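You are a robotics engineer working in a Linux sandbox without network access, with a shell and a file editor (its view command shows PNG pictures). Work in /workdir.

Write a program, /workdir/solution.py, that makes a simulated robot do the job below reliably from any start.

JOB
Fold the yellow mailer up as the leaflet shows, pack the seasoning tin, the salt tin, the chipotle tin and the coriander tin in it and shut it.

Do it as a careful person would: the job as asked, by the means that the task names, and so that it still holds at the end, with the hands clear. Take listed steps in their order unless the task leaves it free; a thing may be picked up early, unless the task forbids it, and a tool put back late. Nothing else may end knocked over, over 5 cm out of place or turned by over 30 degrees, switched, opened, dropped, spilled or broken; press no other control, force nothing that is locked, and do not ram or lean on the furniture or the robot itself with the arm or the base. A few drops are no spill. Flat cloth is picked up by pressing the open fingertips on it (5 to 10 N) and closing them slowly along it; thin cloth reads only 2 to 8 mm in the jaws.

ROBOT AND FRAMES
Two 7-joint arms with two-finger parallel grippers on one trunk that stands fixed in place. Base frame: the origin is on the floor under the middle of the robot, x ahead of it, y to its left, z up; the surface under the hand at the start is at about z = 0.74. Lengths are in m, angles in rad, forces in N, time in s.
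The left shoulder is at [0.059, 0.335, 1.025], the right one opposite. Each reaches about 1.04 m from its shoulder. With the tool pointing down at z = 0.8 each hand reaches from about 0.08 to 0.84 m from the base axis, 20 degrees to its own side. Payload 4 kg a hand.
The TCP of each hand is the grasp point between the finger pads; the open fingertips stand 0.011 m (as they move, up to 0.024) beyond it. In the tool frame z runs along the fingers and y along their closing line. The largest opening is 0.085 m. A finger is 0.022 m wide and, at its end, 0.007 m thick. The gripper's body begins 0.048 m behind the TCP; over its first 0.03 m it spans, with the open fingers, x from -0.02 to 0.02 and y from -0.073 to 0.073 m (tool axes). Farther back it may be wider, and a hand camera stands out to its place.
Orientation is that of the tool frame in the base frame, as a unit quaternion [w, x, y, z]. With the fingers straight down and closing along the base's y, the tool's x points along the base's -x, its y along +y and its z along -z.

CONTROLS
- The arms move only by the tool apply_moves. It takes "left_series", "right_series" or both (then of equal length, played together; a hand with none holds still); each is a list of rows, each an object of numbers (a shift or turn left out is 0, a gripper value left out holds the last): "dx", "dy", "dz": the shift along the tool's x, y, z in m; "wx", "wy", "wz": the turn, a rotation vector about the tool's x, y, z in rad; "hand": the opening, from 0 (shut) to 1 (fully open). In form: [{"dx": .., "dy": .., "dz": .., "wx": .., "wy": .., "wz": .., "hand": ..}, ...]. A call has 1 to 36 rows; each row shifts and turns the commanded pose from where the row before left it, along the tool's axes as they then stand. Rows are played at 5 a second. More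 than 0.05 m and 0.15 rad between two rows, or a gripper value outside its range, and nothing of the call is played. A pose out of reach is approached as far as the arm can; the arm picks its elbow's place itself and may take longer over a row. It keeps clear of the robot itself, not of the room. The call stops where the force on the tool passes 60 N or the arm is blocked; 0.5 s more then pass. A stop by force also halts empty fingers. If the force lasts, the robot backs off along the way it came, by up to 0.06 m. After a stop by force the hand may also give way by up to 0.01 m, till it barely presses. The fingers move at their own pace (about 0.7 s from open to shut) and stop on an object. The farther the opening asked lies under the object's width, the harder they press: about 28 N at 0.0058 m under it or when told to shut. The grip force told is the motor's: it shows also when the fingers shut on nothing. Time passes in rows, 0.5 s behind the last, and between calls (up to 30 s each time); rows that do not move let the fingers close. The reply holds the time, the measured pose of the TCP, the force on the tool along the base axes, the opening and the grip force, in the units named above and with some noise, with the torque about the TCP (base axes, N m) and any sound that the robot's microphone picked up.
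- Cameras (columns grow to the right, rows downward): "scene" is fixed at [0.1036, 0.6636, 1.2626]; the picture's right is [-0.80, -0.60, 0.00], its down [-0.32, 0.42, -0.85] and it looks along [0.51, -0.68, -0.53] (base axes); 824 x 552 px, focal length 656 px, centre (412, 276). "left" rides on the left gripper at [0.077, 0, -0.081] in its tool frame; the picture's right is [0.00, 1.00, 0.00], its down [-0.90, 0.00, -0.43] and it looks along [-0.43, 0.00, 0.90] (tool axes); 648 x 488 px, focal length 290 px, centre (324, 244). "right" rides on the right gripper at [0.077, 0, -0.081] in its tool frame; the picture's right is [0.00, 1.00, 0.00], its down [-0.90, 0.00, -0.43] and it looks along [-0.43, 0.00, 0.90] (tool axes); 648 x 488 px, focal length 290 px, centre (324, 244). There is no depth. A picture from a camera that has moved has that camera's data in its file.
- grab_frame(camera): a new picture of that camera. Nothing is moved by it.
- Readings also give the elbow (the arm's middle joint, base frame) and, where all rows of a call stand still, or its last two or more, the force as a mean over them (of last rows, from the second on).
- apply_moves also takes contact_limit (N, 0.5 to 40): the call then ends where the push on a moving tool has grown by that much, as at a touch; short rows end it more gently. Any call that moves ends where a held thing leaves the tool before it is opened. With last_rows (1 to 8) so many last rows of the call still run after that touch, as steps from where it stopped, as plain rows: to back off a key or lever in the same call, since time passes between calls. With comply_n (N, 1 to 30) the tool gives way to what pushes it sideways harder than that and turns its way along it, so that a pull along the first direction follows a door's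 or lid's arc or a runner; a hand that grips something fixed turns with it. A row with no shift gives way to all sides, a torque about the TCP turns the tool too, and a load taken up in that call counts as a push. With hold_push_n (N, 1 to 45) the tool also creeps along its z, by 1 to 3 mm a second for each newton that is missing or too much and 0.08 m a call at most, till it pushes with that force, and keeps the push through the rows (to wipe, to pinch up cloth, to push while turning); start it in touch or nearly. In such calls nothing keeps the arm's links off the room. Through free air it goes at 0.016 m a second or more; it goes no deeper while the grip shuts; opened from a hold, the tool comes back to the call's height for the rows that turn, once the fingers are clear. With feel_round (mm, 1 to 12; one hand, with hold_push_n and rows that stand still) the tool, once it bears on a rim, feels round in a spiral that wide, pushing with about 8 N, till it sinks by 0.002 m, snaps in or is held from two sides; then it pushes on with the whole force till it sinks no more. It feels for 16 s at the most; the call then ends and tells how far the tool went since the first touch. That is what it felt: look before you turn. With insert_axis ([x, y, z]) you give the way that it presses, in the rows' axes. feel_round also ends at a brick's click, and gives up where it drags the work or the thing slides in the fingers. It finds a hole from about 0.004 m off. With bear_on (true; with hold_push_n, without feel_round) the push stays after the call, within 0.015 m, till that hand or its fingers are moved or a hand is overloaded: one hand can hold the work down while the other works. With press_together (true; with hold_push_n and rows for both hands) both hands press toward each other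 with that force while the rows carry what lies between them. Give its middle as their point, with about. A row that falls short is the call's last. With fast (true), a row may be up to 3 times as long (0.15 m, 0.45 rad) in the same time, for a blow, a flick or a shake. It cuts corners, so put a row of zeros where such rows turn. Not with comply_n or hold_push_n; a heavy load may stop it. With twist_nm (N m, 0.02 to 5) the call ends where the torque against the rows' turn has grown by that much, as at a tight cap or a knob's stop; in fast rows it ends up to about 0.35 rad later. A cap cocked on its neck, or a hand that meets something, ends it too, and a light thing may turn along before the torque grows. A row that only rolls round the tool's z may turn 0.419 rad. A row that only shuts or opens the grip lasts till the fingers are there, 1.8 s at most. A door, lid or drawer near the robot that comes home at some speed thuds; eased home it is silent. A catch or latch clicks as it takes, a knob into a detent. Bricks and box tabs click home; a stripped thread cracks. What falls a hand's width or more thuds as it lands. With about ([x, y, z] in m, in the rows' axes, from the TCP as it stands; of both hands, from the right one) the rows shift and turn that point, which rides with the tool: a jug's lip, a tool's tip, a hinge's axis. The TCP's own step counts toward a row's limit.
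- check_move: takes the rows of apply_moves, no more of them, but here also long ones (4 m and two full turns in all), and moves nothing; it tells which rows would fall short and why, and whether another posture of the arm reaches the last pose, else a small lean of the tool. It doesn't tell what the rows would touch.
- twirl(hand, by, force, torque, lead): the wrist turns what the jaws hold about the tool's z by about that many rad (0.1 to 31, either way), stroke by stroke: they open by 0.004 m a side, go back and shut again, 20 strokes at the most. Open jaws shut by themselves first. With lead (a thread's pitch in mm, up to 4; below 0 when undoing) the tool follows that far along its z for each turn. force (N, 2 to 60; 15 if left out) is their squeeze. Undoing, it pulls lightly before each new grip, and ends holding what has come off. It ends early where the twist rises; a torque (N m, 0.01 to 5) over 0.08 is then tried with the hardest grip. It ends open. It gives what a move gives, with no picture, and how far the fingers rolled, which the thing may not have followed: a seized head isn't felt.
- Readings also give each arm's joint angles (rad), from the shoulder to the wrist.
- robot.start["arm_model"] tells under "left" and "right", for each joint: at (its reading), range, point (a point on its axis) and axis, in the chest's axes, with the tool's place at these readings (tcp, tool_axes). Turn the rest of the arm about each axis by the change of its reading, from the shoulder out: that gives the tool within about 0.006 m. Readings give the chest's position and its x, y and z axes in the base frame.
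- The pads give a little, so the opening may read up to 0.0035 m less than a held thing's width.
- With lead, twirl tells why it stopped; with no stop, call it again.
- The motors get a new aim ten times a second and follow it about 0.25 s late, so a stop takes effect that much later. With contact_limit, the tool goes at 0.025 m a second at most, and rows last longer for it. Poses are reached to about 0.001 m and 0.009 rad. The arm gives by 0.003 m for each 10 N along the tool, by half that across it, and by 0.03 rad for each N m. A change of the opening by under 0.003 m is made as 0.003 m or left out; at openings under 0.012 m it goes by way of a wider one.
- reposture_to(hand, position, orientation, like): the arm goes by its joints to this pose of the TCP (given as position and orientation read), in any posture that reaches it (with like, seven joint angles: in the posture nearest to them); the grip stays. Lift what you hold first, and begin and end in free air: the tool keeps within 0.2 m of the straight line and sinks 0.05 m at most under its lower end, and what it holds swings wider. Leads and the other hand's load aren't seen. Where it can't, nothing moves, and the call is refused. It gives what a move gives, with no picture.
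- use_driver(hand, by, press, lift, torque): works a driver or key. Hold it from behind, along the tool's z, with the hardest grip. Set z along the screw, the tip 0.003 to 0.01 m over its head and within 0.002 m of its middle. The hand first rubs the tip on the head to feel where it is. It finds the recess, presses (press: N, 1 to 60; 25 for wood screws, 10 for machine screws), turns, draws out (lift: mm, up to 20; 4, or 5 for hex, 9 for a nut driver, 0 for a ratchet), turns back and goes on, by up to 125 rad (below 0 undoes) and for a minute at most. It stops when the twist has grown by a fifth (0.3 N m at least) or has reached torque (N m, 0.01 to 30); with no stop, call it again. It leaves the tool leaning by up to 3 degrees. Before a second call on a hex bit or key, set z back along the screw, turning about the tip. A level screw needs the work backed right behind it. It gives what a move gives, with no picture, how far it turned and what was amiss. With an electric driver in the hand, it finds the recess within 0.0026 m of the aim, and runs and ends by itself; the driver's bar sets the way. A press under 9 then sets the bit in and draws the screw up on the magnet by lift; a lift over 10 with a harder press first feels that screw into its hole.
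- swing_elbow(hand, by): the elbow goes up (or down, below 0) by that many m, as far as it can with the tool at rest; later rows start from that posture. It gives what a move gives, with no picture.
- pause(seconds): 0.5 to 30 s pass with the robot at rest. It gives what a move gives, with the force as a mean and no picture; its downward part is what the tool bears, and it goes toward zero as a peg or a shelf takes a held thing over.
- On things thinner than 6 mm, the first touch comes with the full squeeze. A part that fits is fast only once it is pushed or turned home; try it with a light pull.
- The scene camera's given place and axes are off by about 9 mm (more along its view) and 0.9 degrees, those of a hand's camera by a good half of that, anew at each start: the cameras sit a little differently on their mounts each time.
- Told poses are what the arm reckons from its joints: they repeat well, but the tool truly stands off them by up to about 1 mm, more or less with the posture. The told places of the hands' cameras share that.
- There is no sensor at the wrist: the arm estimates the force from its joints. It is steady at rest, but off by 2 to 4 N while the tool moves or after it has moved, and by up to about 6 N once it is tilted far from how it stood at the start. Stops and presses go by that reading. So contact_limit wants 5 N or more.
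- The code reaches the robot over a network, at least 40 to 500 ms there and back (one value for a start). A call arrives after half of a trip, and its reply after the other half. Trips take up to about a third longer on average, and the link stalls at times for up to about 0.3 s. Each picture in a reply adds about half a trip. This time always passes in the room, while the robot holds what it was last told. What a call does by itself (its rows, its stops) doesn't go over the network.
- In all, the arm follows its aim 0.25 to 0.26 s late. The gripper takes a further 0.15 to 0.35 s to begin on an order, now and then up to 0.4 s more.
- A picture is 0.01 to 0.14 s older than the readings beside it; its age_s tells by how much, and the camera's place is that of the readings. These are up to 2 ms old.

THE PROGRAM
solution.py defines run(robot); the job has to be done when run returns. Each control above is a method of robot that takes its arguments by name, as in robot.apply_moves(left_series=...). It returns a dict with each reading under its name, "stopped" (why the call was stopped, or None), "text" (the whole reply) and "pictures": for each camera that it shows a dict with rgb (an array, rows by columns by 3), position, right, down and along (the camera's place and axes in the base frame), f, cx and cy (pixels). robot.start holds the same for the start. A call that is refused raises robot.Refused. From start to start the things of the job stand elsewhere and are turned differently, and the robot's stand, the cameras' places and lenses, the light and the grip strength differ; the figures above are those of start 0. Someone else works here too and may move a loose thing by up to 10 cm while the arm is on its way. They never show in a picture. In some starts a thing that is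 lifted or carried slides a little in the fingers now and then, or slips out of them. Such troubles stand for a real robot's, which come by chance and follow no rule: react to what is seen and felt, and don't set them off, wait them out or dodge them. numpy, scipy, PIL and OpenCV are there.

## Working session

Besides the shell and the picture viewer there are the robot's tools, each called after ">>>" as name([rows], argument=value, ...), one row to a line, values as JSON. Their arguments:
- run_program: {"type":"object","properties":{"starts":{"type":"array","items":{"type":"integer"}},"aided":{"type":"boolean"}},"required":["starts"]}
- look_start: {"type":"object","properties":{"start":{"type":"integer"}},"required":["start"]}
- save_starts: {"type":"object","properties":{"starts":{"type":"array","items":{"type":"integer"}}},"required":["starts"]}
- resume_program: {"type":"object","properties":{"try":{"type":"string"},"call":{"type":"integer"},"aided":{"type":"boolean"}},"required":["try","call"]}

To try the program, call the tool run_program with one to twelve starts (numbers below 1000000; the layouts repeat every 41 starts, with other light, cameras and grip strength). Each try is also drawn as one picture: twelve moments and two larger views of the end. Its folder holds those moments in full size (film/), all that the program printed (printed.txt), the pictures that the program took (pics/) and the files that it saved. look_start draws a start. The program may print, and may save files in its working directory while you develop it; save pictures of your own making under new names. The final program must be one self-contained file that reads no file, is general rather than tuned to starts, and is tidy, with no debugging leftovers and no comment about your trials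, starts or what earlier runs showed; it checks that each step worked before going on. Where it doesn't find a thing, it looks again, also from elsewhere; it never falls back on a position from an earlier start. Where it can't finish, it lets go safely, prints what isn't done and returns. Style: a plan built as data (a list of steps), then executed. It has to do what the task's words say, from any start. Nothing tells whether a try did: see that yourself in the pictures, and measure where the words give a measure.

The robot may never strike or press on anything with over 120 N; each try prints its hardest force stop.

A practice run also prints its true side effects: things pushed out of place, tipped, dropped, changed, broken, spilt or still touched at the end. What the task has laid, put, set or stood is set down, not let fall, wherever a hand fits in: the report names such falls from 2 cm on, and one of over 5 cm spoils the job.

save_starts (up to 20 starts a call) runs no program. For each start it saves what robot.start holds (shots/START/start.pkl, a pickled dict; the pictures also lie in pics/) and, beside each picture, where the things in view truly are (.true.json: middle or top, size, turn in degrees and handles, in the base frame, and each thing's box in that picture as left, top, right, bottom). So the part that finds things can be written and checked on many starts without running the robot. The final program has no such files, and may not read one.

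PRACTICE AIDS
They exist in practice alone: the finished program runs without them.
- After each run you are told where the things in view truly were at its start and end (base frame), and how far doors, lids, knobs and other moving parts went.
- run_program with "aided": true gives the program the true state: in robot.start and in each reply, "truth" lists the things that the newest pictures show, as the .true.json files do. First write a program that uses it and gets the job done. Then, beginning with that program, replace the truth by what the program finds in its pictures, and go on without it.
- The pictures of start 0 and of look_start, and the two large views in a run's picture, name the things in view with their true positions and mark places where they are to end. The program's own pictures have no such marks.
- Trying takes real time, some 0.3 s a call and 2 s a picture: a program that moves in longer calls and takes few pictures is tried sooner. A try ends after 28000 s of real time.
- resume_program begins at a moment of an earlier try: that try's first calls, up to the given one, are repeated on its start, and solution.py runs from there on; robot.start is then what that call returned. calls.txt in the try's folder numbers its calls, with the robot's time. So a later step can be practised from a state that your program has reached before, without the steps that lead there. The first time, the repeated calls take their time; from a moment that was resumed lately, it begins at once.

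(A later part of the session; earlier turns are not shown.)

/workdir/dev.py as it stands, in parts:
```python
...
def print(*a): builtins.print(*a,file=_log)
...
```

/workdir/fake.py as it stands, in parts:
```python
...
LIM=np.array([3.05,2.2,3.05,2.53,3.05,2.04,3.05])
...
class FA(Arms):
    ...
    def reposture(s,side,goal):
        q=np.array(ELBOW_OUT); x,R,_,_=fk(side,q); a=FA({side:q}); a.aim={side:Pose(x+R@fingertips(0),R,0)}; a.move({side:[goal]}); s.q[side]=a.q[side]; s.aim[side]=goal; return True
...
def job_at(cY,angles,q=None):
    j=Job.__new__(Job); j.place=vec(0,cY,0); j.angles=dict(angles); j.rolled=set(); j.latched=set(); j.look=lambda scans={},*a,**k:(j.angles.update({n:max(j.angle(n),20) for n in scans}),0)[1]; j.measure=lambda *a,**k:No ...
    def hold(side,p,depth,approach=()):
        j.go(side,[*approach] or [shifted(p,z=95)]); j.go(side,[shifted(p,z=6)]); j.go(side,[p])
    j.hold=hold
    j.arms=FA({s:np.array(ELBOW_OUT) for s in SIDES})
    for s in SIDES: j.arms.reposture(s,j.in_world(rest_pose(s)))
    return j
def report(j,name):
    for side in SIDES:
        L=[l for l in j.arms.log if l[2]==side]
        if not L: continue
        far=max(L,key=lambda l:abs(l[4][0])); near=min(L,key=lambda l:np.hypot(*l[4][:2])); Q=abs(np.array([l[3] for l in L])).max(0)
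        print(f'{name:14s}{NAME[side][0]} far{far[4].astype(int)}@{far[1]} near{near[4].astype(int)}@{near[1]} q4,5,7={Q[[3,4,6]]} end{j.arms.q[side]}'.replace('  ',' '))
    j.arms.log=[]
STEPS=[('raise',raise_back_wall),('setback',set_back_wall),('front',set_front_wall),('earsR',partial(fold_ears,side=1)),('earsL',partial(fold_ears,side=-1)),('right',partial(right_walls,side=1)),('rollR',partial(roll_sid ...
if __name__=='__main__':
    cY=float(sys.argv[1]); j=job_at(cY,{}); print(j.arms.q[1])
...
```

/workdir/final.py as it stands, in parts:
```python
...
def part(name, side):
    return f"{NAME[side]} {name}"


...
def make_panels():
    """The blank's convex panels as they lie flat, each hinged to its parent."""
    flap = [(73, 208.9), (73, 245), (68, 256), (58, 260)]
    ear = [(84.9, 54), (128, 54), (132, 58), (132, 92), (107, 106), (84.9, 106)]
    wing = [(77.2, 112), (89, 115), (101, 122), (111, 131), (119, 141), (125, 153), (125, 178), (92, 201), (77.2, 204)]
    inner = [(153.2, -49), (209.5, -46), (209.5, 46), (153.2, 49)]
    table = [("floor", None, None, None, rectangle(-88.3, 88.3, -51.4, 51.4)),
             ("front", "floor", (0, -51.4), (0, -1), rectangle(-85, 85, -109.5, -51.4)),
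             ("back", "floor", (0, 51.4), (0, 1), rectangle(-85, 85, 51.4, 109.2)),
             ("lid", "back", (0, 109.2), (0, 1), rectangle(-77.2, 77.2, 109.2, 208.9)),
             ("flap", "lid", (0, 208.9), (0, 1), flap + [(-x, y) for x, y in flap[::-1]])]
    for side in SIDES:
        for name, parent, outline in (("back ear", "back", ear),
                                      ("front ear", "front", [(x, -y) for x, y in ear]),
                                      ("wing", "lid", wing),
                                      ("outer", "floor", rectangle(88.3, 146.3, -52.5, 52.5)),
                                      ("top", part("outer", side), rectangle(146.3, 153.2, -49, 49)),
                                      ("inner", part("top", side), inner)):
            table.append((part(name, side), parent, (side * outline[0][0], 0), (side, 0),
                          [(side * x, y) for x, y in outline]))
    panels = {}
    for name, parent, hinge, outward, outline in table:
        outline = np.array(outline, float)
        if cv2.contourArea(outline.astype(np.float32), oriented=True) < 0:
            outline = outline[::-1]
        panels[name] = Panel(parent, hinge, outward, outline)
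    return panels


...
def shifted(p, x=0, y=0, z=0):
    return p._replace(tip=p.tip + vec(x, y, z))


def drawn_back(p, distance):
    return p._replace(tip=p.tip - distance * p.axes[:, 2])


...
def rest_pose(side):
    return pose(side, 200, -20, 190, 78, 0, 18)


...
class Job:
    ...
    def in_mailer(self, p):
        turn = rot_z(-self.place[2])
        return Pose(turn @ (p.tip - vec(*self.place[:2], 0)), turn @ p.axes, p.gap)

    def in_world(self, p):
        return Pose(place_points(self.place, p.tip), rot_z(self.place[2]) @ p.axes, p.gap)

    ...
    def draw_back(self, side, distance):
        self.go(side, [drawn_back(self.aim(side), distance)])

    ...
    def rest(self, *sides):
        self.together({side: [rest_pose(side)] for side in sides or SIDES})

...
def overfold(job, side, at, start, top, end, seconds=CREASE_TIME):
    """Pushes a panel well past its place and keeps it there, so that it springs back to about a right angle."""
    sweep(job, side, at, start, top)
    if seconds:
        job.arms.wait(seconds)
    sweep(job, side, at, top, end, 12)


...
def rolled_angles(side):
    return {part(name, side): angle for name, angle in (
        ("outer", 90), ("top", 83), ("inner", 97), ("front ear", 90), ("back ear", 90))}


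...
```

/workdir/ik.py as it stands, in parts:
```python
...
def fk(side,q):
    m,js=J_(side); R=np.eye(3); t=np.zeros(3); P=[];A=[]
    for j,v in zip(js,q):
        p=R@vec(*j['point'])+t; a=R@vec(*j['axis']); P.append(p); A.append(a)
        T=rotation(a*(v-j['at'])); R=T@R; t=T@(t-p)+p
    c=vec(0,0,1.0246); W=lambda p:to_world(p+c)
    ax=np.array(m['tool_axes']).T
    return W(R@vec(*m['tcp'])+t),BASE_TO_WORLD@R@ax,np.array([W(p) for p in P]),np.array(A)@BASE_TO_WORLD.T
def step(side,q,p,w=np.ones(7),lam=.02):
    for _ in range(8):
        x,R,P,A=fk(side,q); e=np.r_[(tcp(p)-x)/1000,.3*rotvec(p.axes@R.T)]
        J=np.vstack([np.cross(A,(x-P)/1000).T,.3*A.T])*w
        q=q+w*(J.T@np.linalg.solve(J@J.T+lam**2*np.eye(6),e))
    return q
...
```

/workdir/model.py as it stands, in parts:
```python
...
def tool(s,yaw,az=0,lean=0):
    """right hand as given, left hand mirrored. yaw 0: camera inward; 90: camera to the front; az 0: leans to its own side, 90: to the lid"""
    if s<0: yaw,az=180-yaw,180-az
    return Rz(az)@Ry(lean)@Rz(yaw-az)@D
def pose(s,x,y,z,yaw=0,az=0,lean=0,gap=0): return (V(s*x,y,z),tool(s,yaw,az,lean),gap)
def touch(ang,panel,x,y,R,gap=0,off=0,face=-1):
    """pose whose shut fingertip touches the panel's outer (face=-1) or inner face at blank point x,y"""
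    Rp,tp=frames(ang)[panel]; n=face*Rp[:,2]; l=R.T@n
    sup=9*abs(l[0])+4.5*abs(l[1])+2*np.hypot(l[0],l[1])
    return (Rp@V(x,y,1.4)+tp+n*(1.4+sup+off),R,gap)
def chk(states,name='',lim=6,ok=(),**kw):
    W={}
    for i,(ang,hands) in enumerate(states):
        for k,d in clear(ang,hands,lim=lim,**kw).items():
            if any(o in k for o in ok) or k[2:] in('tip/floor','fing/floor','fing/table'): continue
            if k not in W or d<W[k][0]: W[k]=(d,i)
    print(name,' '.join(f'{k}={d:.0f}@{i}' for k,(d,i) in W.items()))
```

View /workdir/pics/m.png

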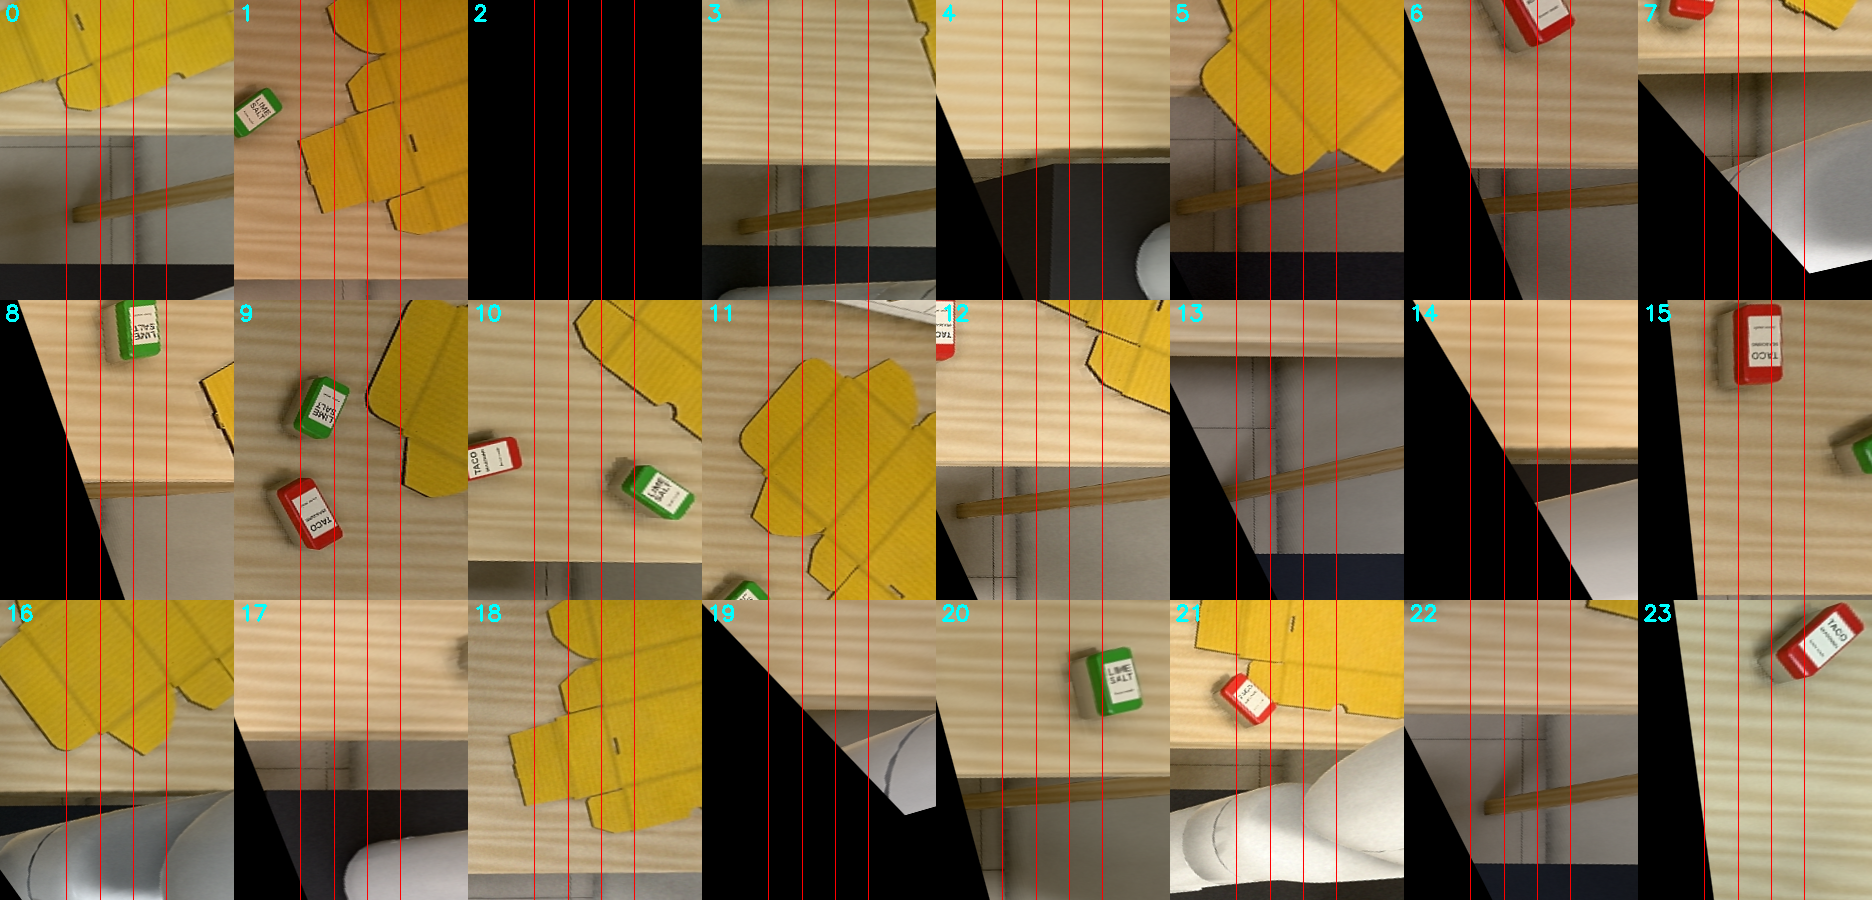

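```bash
cd /workdir && python3 fake.py 455 r | grep ' r far'; python3 fake.py 400 r | grep ' r far'; grep -n "swing_elbow" -r runs/*/calls.txt | head
```

```text
raise     r far[456 244 640]@1106 near[221 242 647]@1053 q4,5,7=[2.2 0.4 2.6] end[-0.7 0.5 -1.  1.9 0.1 0.9 2.6]
setback    r far[429 197 669]@1128 near[256 249 652]@1126 q4,5,7=[2. 0.8 2.7] end[-0.6 0.4 -0.9 1.9 0.  0.9 2.7]
front     r far[594 317 487]@1149 near[ 96 198 606]@1145 q4,5,7=[2.2 0.9 2.5] end[-0.8 1.1 -1.8 1.9 0.9 1.3 1.8]
earsR     r far[661 298 384]@1182 near[156 207 638]@1185 q4,5,7=[2.3 1.2 3. ] end[-0.8 0.7 -1.4 1.9 0.5 1.  2.2]
earsL     r far[436 213 661]@1160 near[317 293 634]@1159 q4,5,7=[2. 0.4 2.6] end[-0.6 0.4 -0.9 1.9 0.1 0.9 2.6]
right     r far[636 330 385]@1198 near[215 254 639]@1201 q4,5,7=[2.2 0.8 3. ] end[-0.6 0.5 -1.  1.9 0.1 0.9 2.6]
rollR     r far[574 282 545]@1255 near[253 256 648]@1272 q4,5,7=[2.1 0.3 3. ] end[-0.3 0.3 -0.4 1.9 -0.2 0.9 2.9]
rollL     r far[439 214 660]@1160 near[303 276 644]@1159 q4,5,7=[1.9 0.6 2.6] end[-0.6 0.4 -0.9 1.9 0.1 0.9 2.6]
flap     r far[433 198 668]@1359 near[255 298 623]@1355 q4,5,7=[1.9 0.6 2.7] end[-0.6 0.4 -0.9 1.9 0.  0.9 2.7]
wingR     r far[690 277 296]@1382 near[470 211 651]@1380 q4,5,7=[1.9 0.3 3. ] end[-0.7 0.6 -1.2 1.9 0.3 0.9 2.4]
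wingL     r far[434 198 667]@1384 near[312 320 615]@1382 q4,5,7=[1.9 0.3 2.6] end[-0.6 0.4 -0.9 1.9 0.  0.9 2.6]
shut     r far[441 200 665]@1417 near[219 259 638]@1415 q4,5,7=[1.9 0.3 2.6] end[-0.6 0.5 -1.  1.9 0.1 0.9 2.6]
raise     r far[454 205 659]@1106 near[220 225 655]@1064 q4,5,7=[2.3 0.4 2.6] end[-0.8 0.4 -1.2 2.  0.1 0.9 2.6]
setback    r far[412 149 687]@1118 near[275 218 670]@1126 q4,5,7=[2.2 0.8 2.8] end[-0.7 0.3 -0.9 2. -0.1 0.9 2.8]
front     r far[600 358 407]@1149 near[100 170 619]@1145 q4,5,7=[2.3 1. 2.8] end[-0.7 1.3 -2.1 2.  1.  1.6 1.4]
earsR     r far[677 271 391]@1182 near[128 152 641]@1185 q4,5,7=[2.5 2.6 3. ] end[ 0.6 0.2 0.6 2.1 2.6 -1.  0.1]
earsL     r far[425 185 675]@1160 near[309 258 655]@1159 q4,5,7=[2.1 0.3 2.7] end[-0.7 0.3 -1.  2. -0.1 0.9 2.7]
right     r far[659 298 392]@1198 near[196 218 650]@1201 q4,5,7=[2.3 0.9 3. ] end[-0.7 0.3 -1.  2. -0.  0.9 2.7]
rollR     r far[575 260 561]@1255 near[239 210 666]@1272 q4,5,7=[2.3 0.3 3. ] end[-0.3 0.2 -0.5 2. -0.3 0.9 3. ]
rollL     r far[431 187 672]@1160 near[304 244 661]@1159 q4,5,7=[2.1 0.6 2.7] end[-0.8 0.3 -1.  2. -0.  0.9 2.7]
flap     r far[414 147 687]@1359 near[259 273 640]@1355 q4,5,7=[2. 0.6 2.7] end[-0.7 0.3 -1.  2. -0.1 0.9 2.7]
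wingR     r far[709 241 302]@1382 near[453 164 672]@1380 q4,5,7=[2.1 0.3 3. ] end[-0.9 0.5 -1.3 2.  0.2 0.9 2.4]
wingL     r far[417 167 681]@1384 near[319 285 639]@1382 q4,5,7=[2. 0.3 2.7] end[-0.7 0.3 -1.  2. -0.1 0.9 2.7]
shut     r far[428 151 683]@1417 near[232 236 653]@1415 q4,5,7=[2. 0.4 2.7] end[-0.8 0.3 -1.1 2. -0.  0.9 2.7]
```

```bash
cd /workdir && cat > el.py <<'E'
from fake import *
def null(side,q):
    x,R,P,A=fk(side,q); J=np.vstack([np.cross(A,(x-P)/1000).T,.3*A.T]); return np.linalg.svd(J)[2][-1]
def swing(side,q,p,by):
    z0=fk(side,q)[2][3][2]
    for _ in range(200):
        n=null(side,q); d=(fk(side,q+.01*n)[2][3][2]-fk(side,q)[2][3][2])*np.sign(by)
        nq=step(side,q+.03*n*np.sign(d),p)
        z=fk(side,nq)[2][3][2]
        if (abs(nq)>LIM).any() or (z-fk(side,q)[2][3][2])*np.sign(by)<0.2: break
        q=nq
        if abs(z-z0)>abs(by): break
    return q
if __name__=='__main__':
  for cY in (400,455):
    j=job_at(cY,{'front':88,'back':87})
    for name,f in (('ears',partial(fold_ears,side=1)),('right',partial(right_walls,side=1)),('wing',partial(bend_wing,side=1))):
        f(j); L=[l for l in j.arms.log if l[2]==1]; j.arms.log=[]
        by={}
        for l in L: by.setdefault(l[1],[]).append(l)
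        for k,ls in by.items():
            l=max(ls,key=lambda l:l[4][0]); q=swing(1,l[3],l[5],500)
            print(cY,name,k,j.in_mailer(l[5]).tip.round(),l[4].round(),l[3],'->',fk(1,q)[2][3].round(),q)
        j.arms.reposture(1,j.in_world(rest_pose(1)))
E
python3 el.py | sed 's/\. / /g; s/  */ /g'; sed -n '1176,1186p;1196,1203p;1378,1386p' final.py
```

```text
400 ears 1179 [185 60 45.] [656 310 375.] [-0.9 1.4 -1.1 1.8 0.3 0.8 3 ] -> [654 311 379.] [-0.9 1.4 -1.1 1.8 0.3 0.8 3 ]
400 ears 1181 [111 26 21.] [641 331 369.] [-0.8 1.4 -1.1 2.1 0.4 0.3 3 ] -> [637 333 376.] [-0.8 1.4 -1 2.1 0.3 0.3 3 ]
400 ears 1182 [169 26 62.] [678 271 392.] [-1 1.3 -1.2 2.1 0.4 0.5 3 ] -> [674 273 400.] [-1 1.3 -1.1 2.1 0.3 0.5 3 ]
400 ears 1184 [167 13 69.] [657 274 441.] [-1 1.2 -1.1 2.1 0.4 0.5 2.9] -> [648 277 455.] [-0.9 1.2 -1.1 2.1 0.2 0.4 3 ]
400 ears 1185 [106 -20 17.] [218 265 634.] [ 0.5 0.6 0.2 2.3 1.6 -0.4 1.1] -> [228 270 635.] [ 0.5 0.6 0.1 2.3 1.6 -0.3 1.1]
400 ears 1186 [133 -37 83.] [255 178 682.] [ 0.6 0.3 0.3 2.4 2 -0.4 0.6] -> [255 178 682.] [ 0.6 0.3 0.3 2.4 2 -0.4 0.6]
400 ears 1187 [200 -20 190.] [289 130 698.] [ 0.6 0.2 0.6 2.1 2.6 -1 0.1] -> [289 130 698.] [ 0.6 0.2 0.6 2.1 2.6 -1 0.1]
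400 right 1198 [195 60 70.] [660 299 392.] [-0.9 1.3 -1.2 1.8 0.3 0.9 3 ] -> [656 300 399.] [-0.9 1.3 -1.1 1.8 0.2 0.9 3 ]
400 right 1199 [65 59 51.] [559 400 381.] [-0.6 1.4 -1.1 1.7 0.2 0.8 2.8] -> [535 402 419.] [-0.5 1.3 -1 1.7 -0 0.8 3 ]
400 right 1200 [195 60 70.] [659 299 392.] [-0.9 1.3 -1.2 1.8 0.3 0.9 3 ] -> [656 300 400.] [-0.9 1.3 -1.1 1.8 0.2 0.9 3 ]
400 right 1201 [ 45 -58 51.] [227 238 652.] [ 0.6 0.5 -0.4 2.2 0.8 0.4 1.5] -> [207 213 657.] [ 0.7 0.5 -0.2 2.2 0.5 0.3 1.7]
400 right 1202 [ 45 -86 107.] [269 197 678.] [ 0.5 0.4 -0.6 2.2 0.6 0.5 1.6] -> [249 165 684.] [ 0.7 0.3 -0.3 2.2 0.4 0.5 1.8]
400 right 1203 [200 -20 190.] [425 150 685.] [-0.7 0.3 -1 2 -0 0.9 2.7] -> [363 137 697.] [-0.3 0.2 -0.5 2 -0.3 0.9 3 ]
400 wing 1380 [186 82 129.] [672 293 362.] [-0.9 1.4 -1.2 1.7 0.1 1 3 ] -> [672 293 362.] [-0.9 1.4 -1.2 1.7 0.1 1 3 ]
400 wing 1381 [ 98 30 103.] [679 295 289.] [-1 1.6 -1.3 2 0.3 0.5 3 ] -> [679 295 289.] [-1 1.6 -1.3 2 0.3 0.5 3 ]
400 wing 1382 [180 40 127.] [709 241 302.] [-1.1 1.5 -1.3 1.9 0.2 0.8 3 ] -> [709 241 302.] [-1.1 1.5 -1.3 1.9 0.2 0.8 3 ]
400 wing 1384 [215 10 160.] [613 204 561.] [-1.1 0.9 -1.3 2 0.3 0.8 2.7] -> [558 199 610.] [-1 0.7 -1.1 2 -0.1 0.7 3 ]
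455 ears 1179 [185 60 45.] [634 340 366.] [-0.8 1.4 -1.1 1.6 0.2 0.9 3 ] -> [634 340 366.] [-0.8 1.4 -1.1 1.6 0.2 0.9 3 ]
455 ears 1181 [111 26 21.] [628 347 360.] [-0.8 1.4 -1.1 1.9 0.4 0.4 3 ] -> [626 348 365.] [-0.8 1.4 -1.1 1.9 0.3 0.4 3 ]
455 ears 1182 [169 26 62.] [662 299 385.] [-0.9 1.3 -1.2 1.9 0.3 0.6 3 ] -> [661 299 388.] [-0.9 1.3 -1.2 1.9 0.3 0.6 3 ]
455 ears 1184 [167 13 69.] [643 300 431.] [-0.9 1.2 -1.1 1.9 0.3 0.6 2.9] -> [635 302 445.] [-0.9 1.2 -1.1 1.9 0.2 0.6 3 ]
455 ears 1185 [ 92 -14 17.] [451 382 527.] [-0.3 1 -1 2 0.9 0.5 1.9] -> [336 339 599.] [-0 0.7 -0.4 2 -0.3 0.3 3 ]
455 ears 1186 [133 -37 83.] [436 287 623.] [-0.4 0.6 -1 2.2 0.9 0.4 1.8] -> [326 235 667.] [ 0.1 0.4 -0.3 2.2 -0.4 0.3 3 ]
455 ears 1187 [200 -20 190.] [535 245 603.] [-0.8 0.7 -1.4 1.9 0.5 1 2.2] -> [352 182 687.] [-0.1 0.3 -0.3 1.9 -0.3 0.9 3 ]
455 right 1198 [195 60 70.] [636 330 385.] [-0.8 1.3 -1.1 1.6 0.2 1 3 ] -> [636 330 385.] [-0.8 1.3 -1.1 1.6 0.2 1 3 ]
455 right 1199 [65 59 51.] [536 417 372.] [-0.5 1.4 -1.1 1.4 0.2 0.9 2.9] -> [513 419 407.] [-0.5 1.3 -0.9 1.5 -0 0.9 3 ]
455 right 1200 [195 60 70.] [636 330 386.] [-0.8 1.3 -1.1 1.6 0.2 1 3 ] -> [636 330 386.] [-0.8 1.3 -1.1 1.6 0.2 1 3 ]
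455 right 1201 [ 45 -58 51.] [241 269 639.] [ 0.4 0.6 -0.4 2.1 0.7 0.4 1.7] -> [210 239 646.] [ 0.6 0.5 -0.2 2.1 0.4 0.4 2 ]
455 right 1202 [ 45 -86 107.] [274 227 667.] [ 0.4 0.4 -0.6 2.1 0.6 0.6 1.7] -> [241 189 675.] [ 0.6 0.4 -0.2 2.1 0.3 0.5 2 ]
455 right 1203 [200 -20 190.] [443 201 664.] [-0.6 0.5 -1 1.9 0.1 0.9 2.6] -> [351 181 687.] [-0.1 0.3 -0.3 1.9 -0.3 0.9 3 ]
455 wing 1380 [186 82 129.] [648 328 352.] [-0.8 1.4 -1.2 1.5 0.1 1.1 3 ] -> [648 328 352.] [-0.8 1.4 -1.2 1.5 0.1 1.1 3 ]
455 wing 1381 [ 91 26 103.] [661 320 284.] [-0.9 1.6 -1.3 1.8 0.3 0.6 3 ] -> [661 320 284.] [-0.9 1.6 -1.3 1.8 0.3 0.6 3 ]
455 wing 1382 [180 40 127.] [690 278 296.] [-1 1.6 -1.3 1.7 0.2 0.9 3 ] -> [690 278 296.] [-1 1.6 -1.3 1.7 0.2 0.9 3 ]
455 wing 1384 [215 10 160.] [608 243 542.] [-1 0.9 -1.3 1.9 0.3 0.8 2.7] -> [545 237 600.] [-0.9 0.7 -1 1.9 -0.1 0.8 3 ]

    hold_floor(job, -side)
    if job.angle(back) < 62:
        job.go(side, [pose(side, 185, 0, 110, 85, 0, 40), pose(side, 185, 60, 45, 87, 10, 55),
                      pose(side, 160, 100, 30, 87, 10, 55), pose(side, 120, 98, 20, 87, 10, 55)])
        overfold(job, side, behind, 0, top, 60)
        job.draw_back(side, 70)
    if job.angle(front) < 62:
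        job.go(side, [pose(side, 160, -40, 100, 85, 0, 30), shifted(before(-55), z=70), before(-55)])
        overfold(job, side, before, -55, top, 60)
        job.draw_back(side, 70)
    round_back = [pose(side, 195, 0, 110, 85, 0, 35), pose(side, 195, 60, 70, 87, 10, 55), pose(side, 160, 110, 65, 87, 20, 55)]
    hold_floor(job, -side, 25, 14)
    job.go(side, round_back + [behind(60)])
    overfold(job, side, behind, 60, top, 65, 3)
    job.go(side, round_back[::-1] + [pose(side, 160, -40, 120, 85, 0, 15), shifted(before(55), z=60), before(55)])
    overfold(job, side, before, 55, top, 60, 3)
    job.lift(side, 70)
    job.rest(side)
    job.go(-side, [pressing(-8)], 4)
    start = job.angle(wing) - 25
    job.go(side, [pose(side, 220, 20, 150, 80, 0, 45), drawn_back(pushing(start), 80), pushing(start)])
    overfold(job, side, pushing, start, top, 55)
    job.together({side: [drawn_back(job.aim(side), 80), pose(side, 220, 20, 150, 80, 0, 45)],
                  -side: [pressing(55), pose(-side, 150, 20, 215, 82, 0, 20)]})
    job.rest()
    job.angles[wing] = 94
```

```bash
cd /workdir && cat model.py | tail -60
```

```text
    for s in np.arange(42,t+63,3):
        y=np.interp(s,[42,t+62 if gap<40 else t+40],[g+28,out]); x=np.interp(s-t,[13,37,70],[13,14,18])
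        L.append(_box(-x,x,max(g,y-30),y,s,s+.1))
    H['link']=two(np.vstack(L))
    H['palm']=np.r_[_box(-18,18,-38,38,t+48,t+62,4),_box(-20,20,-out,out,t+62,t+80,4)]
    H['body']=np.r_[_cyl(40,t+85,t+130),_cyl(47,t+130,t+330,8)]
    H['box']=_box(-53,-28,-20,20,t+74,t+120,4)
    H['cam']=np.r_[_box(58,95,-22,22,t+75,t+112,4),_box(35,80,-47,47,t+140,t+190,6),_box(35,70,-10,10,t+100,t+125,5)]
    _H[gap]={k:v*[1,1,-1] for k,v in H.items()}
    return _H[gap]
def polydist(P,poly):
    A=np.array(poly,float); B=np.roll(A,-1,0); E=B-A
    d=P[:,None]-A; t=np.clip((d*E).sum(-1)/(E*E).sum(-1),0,1)
    dist=np.linalg.norm(d-t[...,None]*E,axis=-1).min(1)
    c=E[:,0]*d[...,1]-E[:,1]*d[...,0]
    return np.where((c>=0).all(1)|(c<=0).all(1),0,dist)
def clear(ang,hands,lim=8,cx=470):
    """hands: side -> (tip,R,gap); returns {what: distance} for all under lim"""
    T=frames(ang); out={}; W={}
    for s,(p,R,g) in hands.items():
        n='R' if s>0 else 'L'; W[s]={k:v@R.T+p for k,v in hand(g).items()}
        for k,P in W[s].items():
            if k not in('tip',) and P[:,2].min()<lim: out[f'{n}.{k}/table']=P[:,2].min()
            for pn,(Rp,tp) in T.items():
                Q=(P-tp)@Rp; dz=np.abs(Q[:,2]-1.4); m=dz<lim+1.4
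                if m.any():
                    d=np.hypot(polydist(Q[m,:2],PAN[pn][3]),np.maximum(dz[m]-1.4,0)).min()
                    if d<lim: out[f'{n}.{k}/{pn}']=d
        w=p-R[:,2]*(310+tipz(g)); d=np.linalg.norm(w-V(335*s,59-cx,285))
        if d>720 or d<260: out[f'{n}.reach']=-d
    if len(W)==2:
        for k,P in W[1].items():
            tr=cKDTree(P)
            for j,Q in W[-1].items():
                d=tr.query(Q,distance_upper_bound=lim+12)[0].min()
                if d<lim+12: out[f'R.{k}/L.{j}']=d
    return out
def sweep(states,name='',**kw):
    W={}
    for i,(ang,hands) in enumerate(states):
        for k,d in clear(ang,hands,**kw).items():
            if k not in W or d<W[k][0]: W[k]=(d,i)
    print(name,' '.join(f'{k}={d:.0f}@{i}' for k,(d,i) in W.items()))
def tool(s,yaw,az=0,lean=0):
    """right hand as given, left hand mirrored. yaw 0: camera inward; 90: camera to the front; az 0: leans to its own side, 90: to the lid"""
    if s<0: yaw,az=180-yaw,180-az
    return Rz(az)@Ry(lean)@Rz(yaw-az)@D
def pose(s,x,y,z,yaw=0,az=0,lean=0,gap=0): return (V(s*x,y,z),tool(s,yaw,az,lean),gap)
def touch(ang,panel,x,y,R,gap=0,off=0,face=-1):
    """pose whose shut fingertip touches the panel's outer (face=-1) or inner face at blank point x,y"""
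    Rp,tp=frames(ang)[panel]; n=face*Rp[:,2]; l=R.T@n
    sup=9*abs(l[0])+4.5*abs(l[1])+2*np.hypot(l[0],l[1])
    return (Rp@V(x,y,1.4)+tp+n*(1.4+sup+off),R,gap)
def chk(states,name='',lim=6,ok=(),**kw):
    W={}
    for i,(ang,hands) in enumerate(states):
        for k,d in clear(ang,hands,lim=lim,**kw).items():
            if any(o in k for o in ok) or k[2:] in('tip/floor','fing/floor','fing/table'): continue
            if k not in W or d<W[k][0]: W[k]=(d,i)
    print(name,' '.join(f'{k}={d:.0f}@{i}' for k,(d,i) in W.items()))
```

```bash
cd /workdir && cat > el2.py <<'E'
from el import *
import model as M
def ears(j,side,yaw,lean=55,top=148,back_off=70):
    walls={'front':88,'back':87}; back=part('back ear',side)
    reach = lambda angle: side * np.interp(angle, (60, 140), (121, 124))
    def behind(angle):
        swing = np.interp(angle, (0, 60, 135), (10, 0, -25))
        return touch({**walls, back: angle}, back, reach(angle), 70, tool(side, yaw + min(swing, 0), swing, lean))
    j.go(side, [pose(side, 185, 0, 110, yaw, 0, 40), pose(side, 185, 60, 45, yaw, 10, lean),pose(side, 160, 100, 30, yaw, 10, lean), pose(side, 120, 98, 20, yaw, 10, lean)])
    overfold(j, side, behind, 0, top, 60); j.draw_back(side,back_off)
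    j.go(side,[pose(side, 160, -40, 100, 85, 0, 30)]); j.rest(side)
    M.chk([(old({**walls,back:a}),{side:behind(a)}) for a in range(0,149,10)],'  clear',lim=12,ok=('tip/bear','fing/bear','reach'))
def wing(j,side,yaw,lean=72,top=163):
    w=part('wing',side); A={'front':90,'back':88,'lid':0,'flap':57,**rolled_angles(1),**rolled_angles(-1)}
    def pushing(angle):
        axes = tool(side, yaw, np.interp(angle, (0, 90, 170), (10, 0, -4)), lean)
        return touch({**A, w: angle}, w, side * 112, 151, axes)
    j.go(side, [pose(side, 220, 20, 150, yaw, 0, 45), drawn_back(pushing(-25), 80), pushing(-25)])
    overfold(j, side, pushing, -25, top, 55); j.go(side,[drawn_back(j.aim(side), 80), pose(side, 220, 20, 150, yaw, 0, 45)]); j.rest(side)
    M.chk([(old({**A,w:a}),{side:pushing(a)}) for a in range(-20,164,10)],'  clear',lim=12,ok=('tip/wing','fing/wing','reach'))
for cY in (400,455):
  for f in (ears,wing):
    for yaw in (87,70,-93):
        j=job_at(cY,{}); j.arms.log=[]; f(j,1,yaw); report(j,f'{cY} {f.__name__} {yaw}')
E
python3 el2.py
```

```text
  clear R.tip/outerR=11@3 R.fing/outerR=11@3
400 ears 87  r far[676 271 394]@10 near[441 166 676]@9 q4,5,7=[2.5 0.4 3. ] end[-0.8 0.4 -1.2 2.  0.1 0.9 2.5]
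  clear R.tip/outerR=9@3 R.fing/outerR=9@3 R.link/fearR=1@14 R.palm/fearR=0@14
400 ears 70  r far[652 282 437]@10 near[423 150 684]@11 q4,5,7=[2.5 0.2 3. ] end[-0.7 0.3 -1.  2. -0.  0.9 2.7]
  clear R.tip/outerR=11@3 R.fing/outerR=11@3
400 ears -93 r far[616 345 402]@10 near[416 150 686]@9 q4,5,7=[2.5 2.5 2.7] end[-0.8 0.4 -1.2 2.  0.1 0.9 2.6]
  clear R.tip/lid=11@18 R.fing/lid=11@18
400 wing 87  r far[711 237 293]@19 near[446 161 675]@18 q4,5,7=[2.1 0.4 3. ] end[-0.9 0.5 -1.3 2.  0.2 0.9 2.4]
  clear R.tip/lid=10@18 R.fing/lid=9@18 R.link/lid=7@18 R.link/wingR=7@18
400 wing 70  r far[699 250 351]@19 near[444 161 676]@18 q4,5,7=[2.1 0.2 3. ] end[-0.8 0.4 -1.2 2.  0.1 0.9 2.6]
  clear R.tip/lid=11@18 R.fing/lid=11@18
400 wing -93 r far[558 331 510]@19 near[416 149 686]@18 q4,5,7=[2.1 1.3 2.7] end[-0.7 0.3 -1.  2. -0.1 0.9 2.7]
  clear R.tip/outerR=11@3 R.fing/outerR=11@3
455 ears 87  r far[664 297 378]@10 near[458 213 655]@9 q4,5,7=[2.3 0.4 3. ] end[-0.7 0.5 -1.1 1.9 0.2 0.9 2.5]
  clear R.tip/outerR=9@3 R.fing/outerR=9@3 R.link/fearR=1@14 R.palm/fearR=0@14
455 ears 70  r far[634 309 432]@10 near[430 197 669]@11 q4,5,7=[2.3 0.2 3. ] end[-0.6 0.4 -0.9 1.9 0.  0.9 2.7]
  clear R.tip/outerR=11@3 R.fing/outerR=11@3
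455 ears -93 r far[577 366 432]@10 near[429 204 667]@9 q4,5,7=[2.3 2.4 2.7] end[-0.7 0.5 -1.  1.9 0.2 0.9 2.5]
  clear R.tip/lid=11@18 R.fing/lid=11@18
455 wing 87  r far[692 274 288]@19 near[464 209 654]@18 q4,5,7=[1.9 0.4 3. ] end[-0.7 0.6 -1.2 1.9 0.3 0.9 2.4]
  clear R.tip/lid=10@18 R.fing/lid=9@18 R.link/lid=7@18 R.link/wingR=7@18
455 wing 70  r far[679 286 347]@19 near[461 208 655]@18 q4,5,7=[1.9 0.2 3. ] end[-0.7 0.5 -1.1 1.9 0.2 0.9 2.5]
  clear R.tip/lid=11@18 R.fing/lid=11@18
455 wing -93 r far[541 354 497]@19 near[434 199 667]@18 q4,5,7=[2. 1.2 2.6] end[-0.6 0.4 -0.9 1.9 0.1 0.9 2.6]
```

```bash
cd /workdir && cat > el3.py <<'E'
from el import *
import model as M
def ears(j,side,yaw,lean=55,top=148,back_off=70,ret=True):
    walls={'front':88,'back':87}; back=part('back ear',side);front=part('front ear',side)
    reach = lambda angle: side * np.interp(angle, (60, 140), (121, 124))
    def behind(angle):
        swing = np.interp(angle, (0, 60, 135), (10, 0, -25))
        return touch({**walls, back: angle}, back, reach(angle), 70, tool(side, yaw + min(swing, 0), swing, lean))
    def before(angle):
        axes = tool(side, 85, np.interp(angle, (0, 90), (-85, 0)), np.interp(angle, (0, 90), (15, 22)))
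        return touch({**walls, front: angle}, front, reach(angle), -66, axes)
    j.go(side, [pose(side, 185, 0, 110, yaw, 0, 40), pose(side, 185, 60, 45, yaw, 10, lean),pose(side, 160, 100, 30, yaw, 10, lean), pose(side, 120, 98, 20, yaw, 10, lean)])
    overfold(j, side, behind, 0, top, 60)
    j.draw_back(side,back_off)
    j.go(side,[pose(side, 165, 10, 120, yaw, 0, 20)])
    j.go(side,[pose(side, 160, -40, 100, 85, 0, 15), shifted(before(-55), z=70), before(-55)])
    overfold(j, side, before, -55, top, 60)
    j.draw_back(side,70)
    j.rest(side)
for cY,yaw,b in ((400,-93,40),(455,-93,40),(400,87,30)):
        j=job_at(cY,{}); j.arms.log=[]; ears(j,1,yaw,back_off=b)
        by={}
        for l in j.arms.log: by.setdefault(l[1],[]).append(l)
        for k,ls in by.items():
            for l in ls[len(ls)//3::max(1,len(ls)//3)]: print(cY,yaw,k,j.in_mailer(l[5]).tip.round(),l[4].round(),l[3])
E
python3 el3.py | sed 's/\. / /g; s/  */ /g'
```

```text
400 -93 12 [192 -10 150.] [420 190 675.] [-0.6 0.4 -0.6 2.1 -0.4 0.7 1.7]
400 -93 12 [186 -1 113.] [430 250 647.] [-0.5 0.5 -0.4 2.2 -0.8 0.7 0.9]
400 -93 12 [120 98 20.] [456 407 486.] [-0.3 1.1 -0.3 1.7 -0.8 0.9 0.7]
400 -93 13 [99 18 22.] [577 359 449.] [-0.7 1.2 -0.8 2.2 -1.4 0.3 1.5]
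400 -93 13 [62 20 22.] [449 418 471.] [-0.3 1.1 -0.5 2.5 -2.5 0.8 2.3]
400 -93 14 [128 26 33.] [529 359 503.] [-0.6 1 -0.5 2.1 -1 0.6 1.1]
400 -93 14 [144 26 44.] [530 347 518.] [-0.6 1 -0.5 2.1 -0.9 0.6 1.1]
400 -93 15 [154 18 81.] [419 289 626.] [-0.3 0.6 -0.4 2.1 -0.8 0.6 0.7]
400 -93 15 [161 13 107.] [352 238 665.] [-0.1 0.4 -0.2 2.1 -0.6 0.7 0.4]
400 -93 16 [163 -13 111.] [365 217 673.] [-0.2 0.4 -0.5 2.1 -0.2 0.6 1.3]
400 -93 16 [161 -34 102.] [404 230 662.] [-0.4 0.5 -0.8 2.2 0.2 0.5 2.2]
400 -93 16 [ 95 -89 32.] [176 180 657.] [ 0.9 0.5 -0 2.4 1.1 0.2 1 ]
400 -93 17 [116 -30 17.] [128 211 622.] [ 1 0.6 0.7 2.4 1.3 -0.6 1.2]
400 -93 17 [ 59 -20 17.] [132 246 606.] [ 0.8 0.7 0.6 2.2 1.8 -0.7 0.8]
400 -93 18 [123 -32 50.] [177 197 652.] [ 0.9 0.5 0.6 2.4 1.6 -0.5 1 ]
400 -93 18 [128 -34 66.] [193 180 664.] [ 0.9 0.4 0.7 2.4 1.8 -0.5 0.9]
400 -93 18 [133 -37 83.] [208 163 674.] [ 0.9 0.4 0.7 2.4 1.9 -0.5 0.7]
400 -93 19 [162 -30 129.] [234 140 687.] [ 0.9 0.3 0.9 2.3 2.3 -0.7 0.4]
400 -93 19 [181 -25 159.] [247 132 691.] [ 0.9 0.3 0.9 2.2 2.5 -0.9 0.3]
400 -93 19 [200 -20 190.] [255 131 693.] [ 0.9 0.2 1 2.1 2.5 -1 0.2]
455 -93 12 [192 -10 150.] [425 229 658.] [-0.5 0.5 -0.6 2 -0.4 0.8 1.7]
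455 -93 12 [186 -1 113.] [424 279 631.] [-0.4 0.6 -0.3 2 -0.7 0.8 0.8]
455 -93 12 [120 98 20.] [440 423 466.] [-0.3 1.1 -0.3 1.5 -0.8 1 0.6]
455 -93 13 [99 18 22.] [524 378 481.] [-0.5 1.1 -0.6 2 -1.2 0.5 1.2]
455 -93 13 [62 20 22.] [458 406 486.] [-0.3 1.1 -0.5 2.3 -2.4 0.7 2.1]
455 -93 14 [128 26 33.] [507 375 501.] [-0.5 1 -0.5 1.9 -0.9 0.7 1 ]
455 -93 14 [144 26 44.] [510 364 512.] [-0.5 1 -0.5 1.9 -0.9 0.7 0.9]
455 -93 15 [154 18 81.] [411 313 611.] [-0.3 0.7 -0.3 2 -0.8 0.7 0.6]
455 -93 15 [161 13 107.] [349 270 649.] [-0.1 0.5 -0.2 1.9 -0.6 0.7 0.3]
455 -93 16 [163 -13 111.] [367 252 657.] [-0.2 0.5 -0.4 2 -0.2 0.7 1.3]
455 -93 16 [161 -34 102.] [412 264 643.] [-0.3 0.6 -0.8 2 0.2 0.6 2.2]
455 -93 16 [ 95 -89 32.] [197 223 649.] [ 0.7 0.5 -0.1 2.3 1 0.3 1.3]
455 -93 17 [116 -30 17.] [244 279 633.] [ 0.4 0.6 0 2.3 1.6 -0.2 1 ]
455 -93 17 [ 59 -20 17.] [206 298 609.] [ 0.5 0.7 0.2 2 2.1 -0.6 0.5]
455 -93 18 [123 -32 50.] [244 246 652.] [ 0.5 0.5 0.2 2.2 2 -0.3 0.7]
455 -93 18 [128 -34 66.] [245 227 661.] [ 0.5 0.5 0.2 2.2 2.1 -0.4 0.6]
455 -93 18 [133 -37 83.] [249 209 670.] [ 0.5 0.4 0.3 2.2 2.2 -0.4 0.5]
455 -93 19 [162 -30 129.] [260 186 680.] [ 0.6 0.3 0.4 2.1 2.4 -0.7 0.3]
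455 -93 19 [181 -25 159.] [268 179 684.] [ 0.5 0.3 0.5 2 2.5 -0.9 0.2]
455 -93 19 [200 -20 190.] [274 177 685.] [ 0.5 0.3 0.5 1.9 2.6 -1 0.1]
400 87 12 [185 12 97.] [605 262 531.] [-0.9 1 -1.1 2.1 0.1 0.6 3 ]
400 87 12 [177 73 40.] [647 323 371.] [-0.9 1.4 -1.1 1.7 0.3 0.8 3 ]
400 87 12 [120 98 20.] [607 369 353.] [-0.7 1.4 -1.1 1.7 0.3 0.7 3 ]
400 87 13 [99 18 22.] [629 338 386.] [-0.8 1.3 -1 2.2 0.3 0.1 3 ]
400 87 13 [62 20 22.] [554 402 385.] [-0.6 1.3 -0.9 2.5 0.2 -0.7 2.9]
400 87 14 [124 26 30.] [649 319 376.] [-0.9 1.4 -1.1 2.1 0.4 0.3 3 ]
400 87 14 [136 26 39.] [658 306 381.] [-0.9 1.4 -1.1 2.1 0.4 0.4 3 ]
400 87 15 [150 18 78.] [565 297 541.] [-0.8 0.9 -1.1 2.1 0.3 0.4 2.8]
400 87 15 [160 13 106.] [493 267 613.] [-0.6 0.7 -1 2.1 0.3 0.5 2.6]
400 87 16 [134 -59 94.] [343 210 678.] [-0 0.4 -0.7 2.3 0.4 0.4 2.1]
400 87 16 [ 95 -89 67.] [226 177 675.] [ 0.8 0.4 -0.2 2.3 0.9 0.4 1.3]
400 87 17 [116 -30 17.] [127 210 621.] [ 1 0.6 0.7 2.4 1.3 -0.6 1.2]
400 87 17 [ 59 -20 17.] [131 245 606.] [ 0.8 0.7 0.6 2.2 1.8 -0.7 0.8]
400 87 18 [123 -32 50.] [177 197 652.] [ 0.9 0.5 0.6 2.4 1.6 -0.5 1 ]
400 87 18 [128 -34 66.] [193 180 664.] [ 0.9 0.4 0.7 2.4 1.8 -0.5 0.9]
400 87 18 [133 -37 83.] [207 162 674.] [ 0.9 0.4 0.7 2.4 1.9 -0.5 0.7]
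400 87 19 [162 -30 129.] [234 140 686.] [ 0.9 0.3 0.9 2.3 2.3 -0.7 0.4]
400 87 19 [181 -25 159.] [247 132 691.] [ 0.9 0.3 0.9 2.2 2.5 -0.9 0.3]
400 87 19 [200 -20 190.] [255 131 693.] [ 0.9 0.2 1 2.1 2.5 -1 0.2]
```

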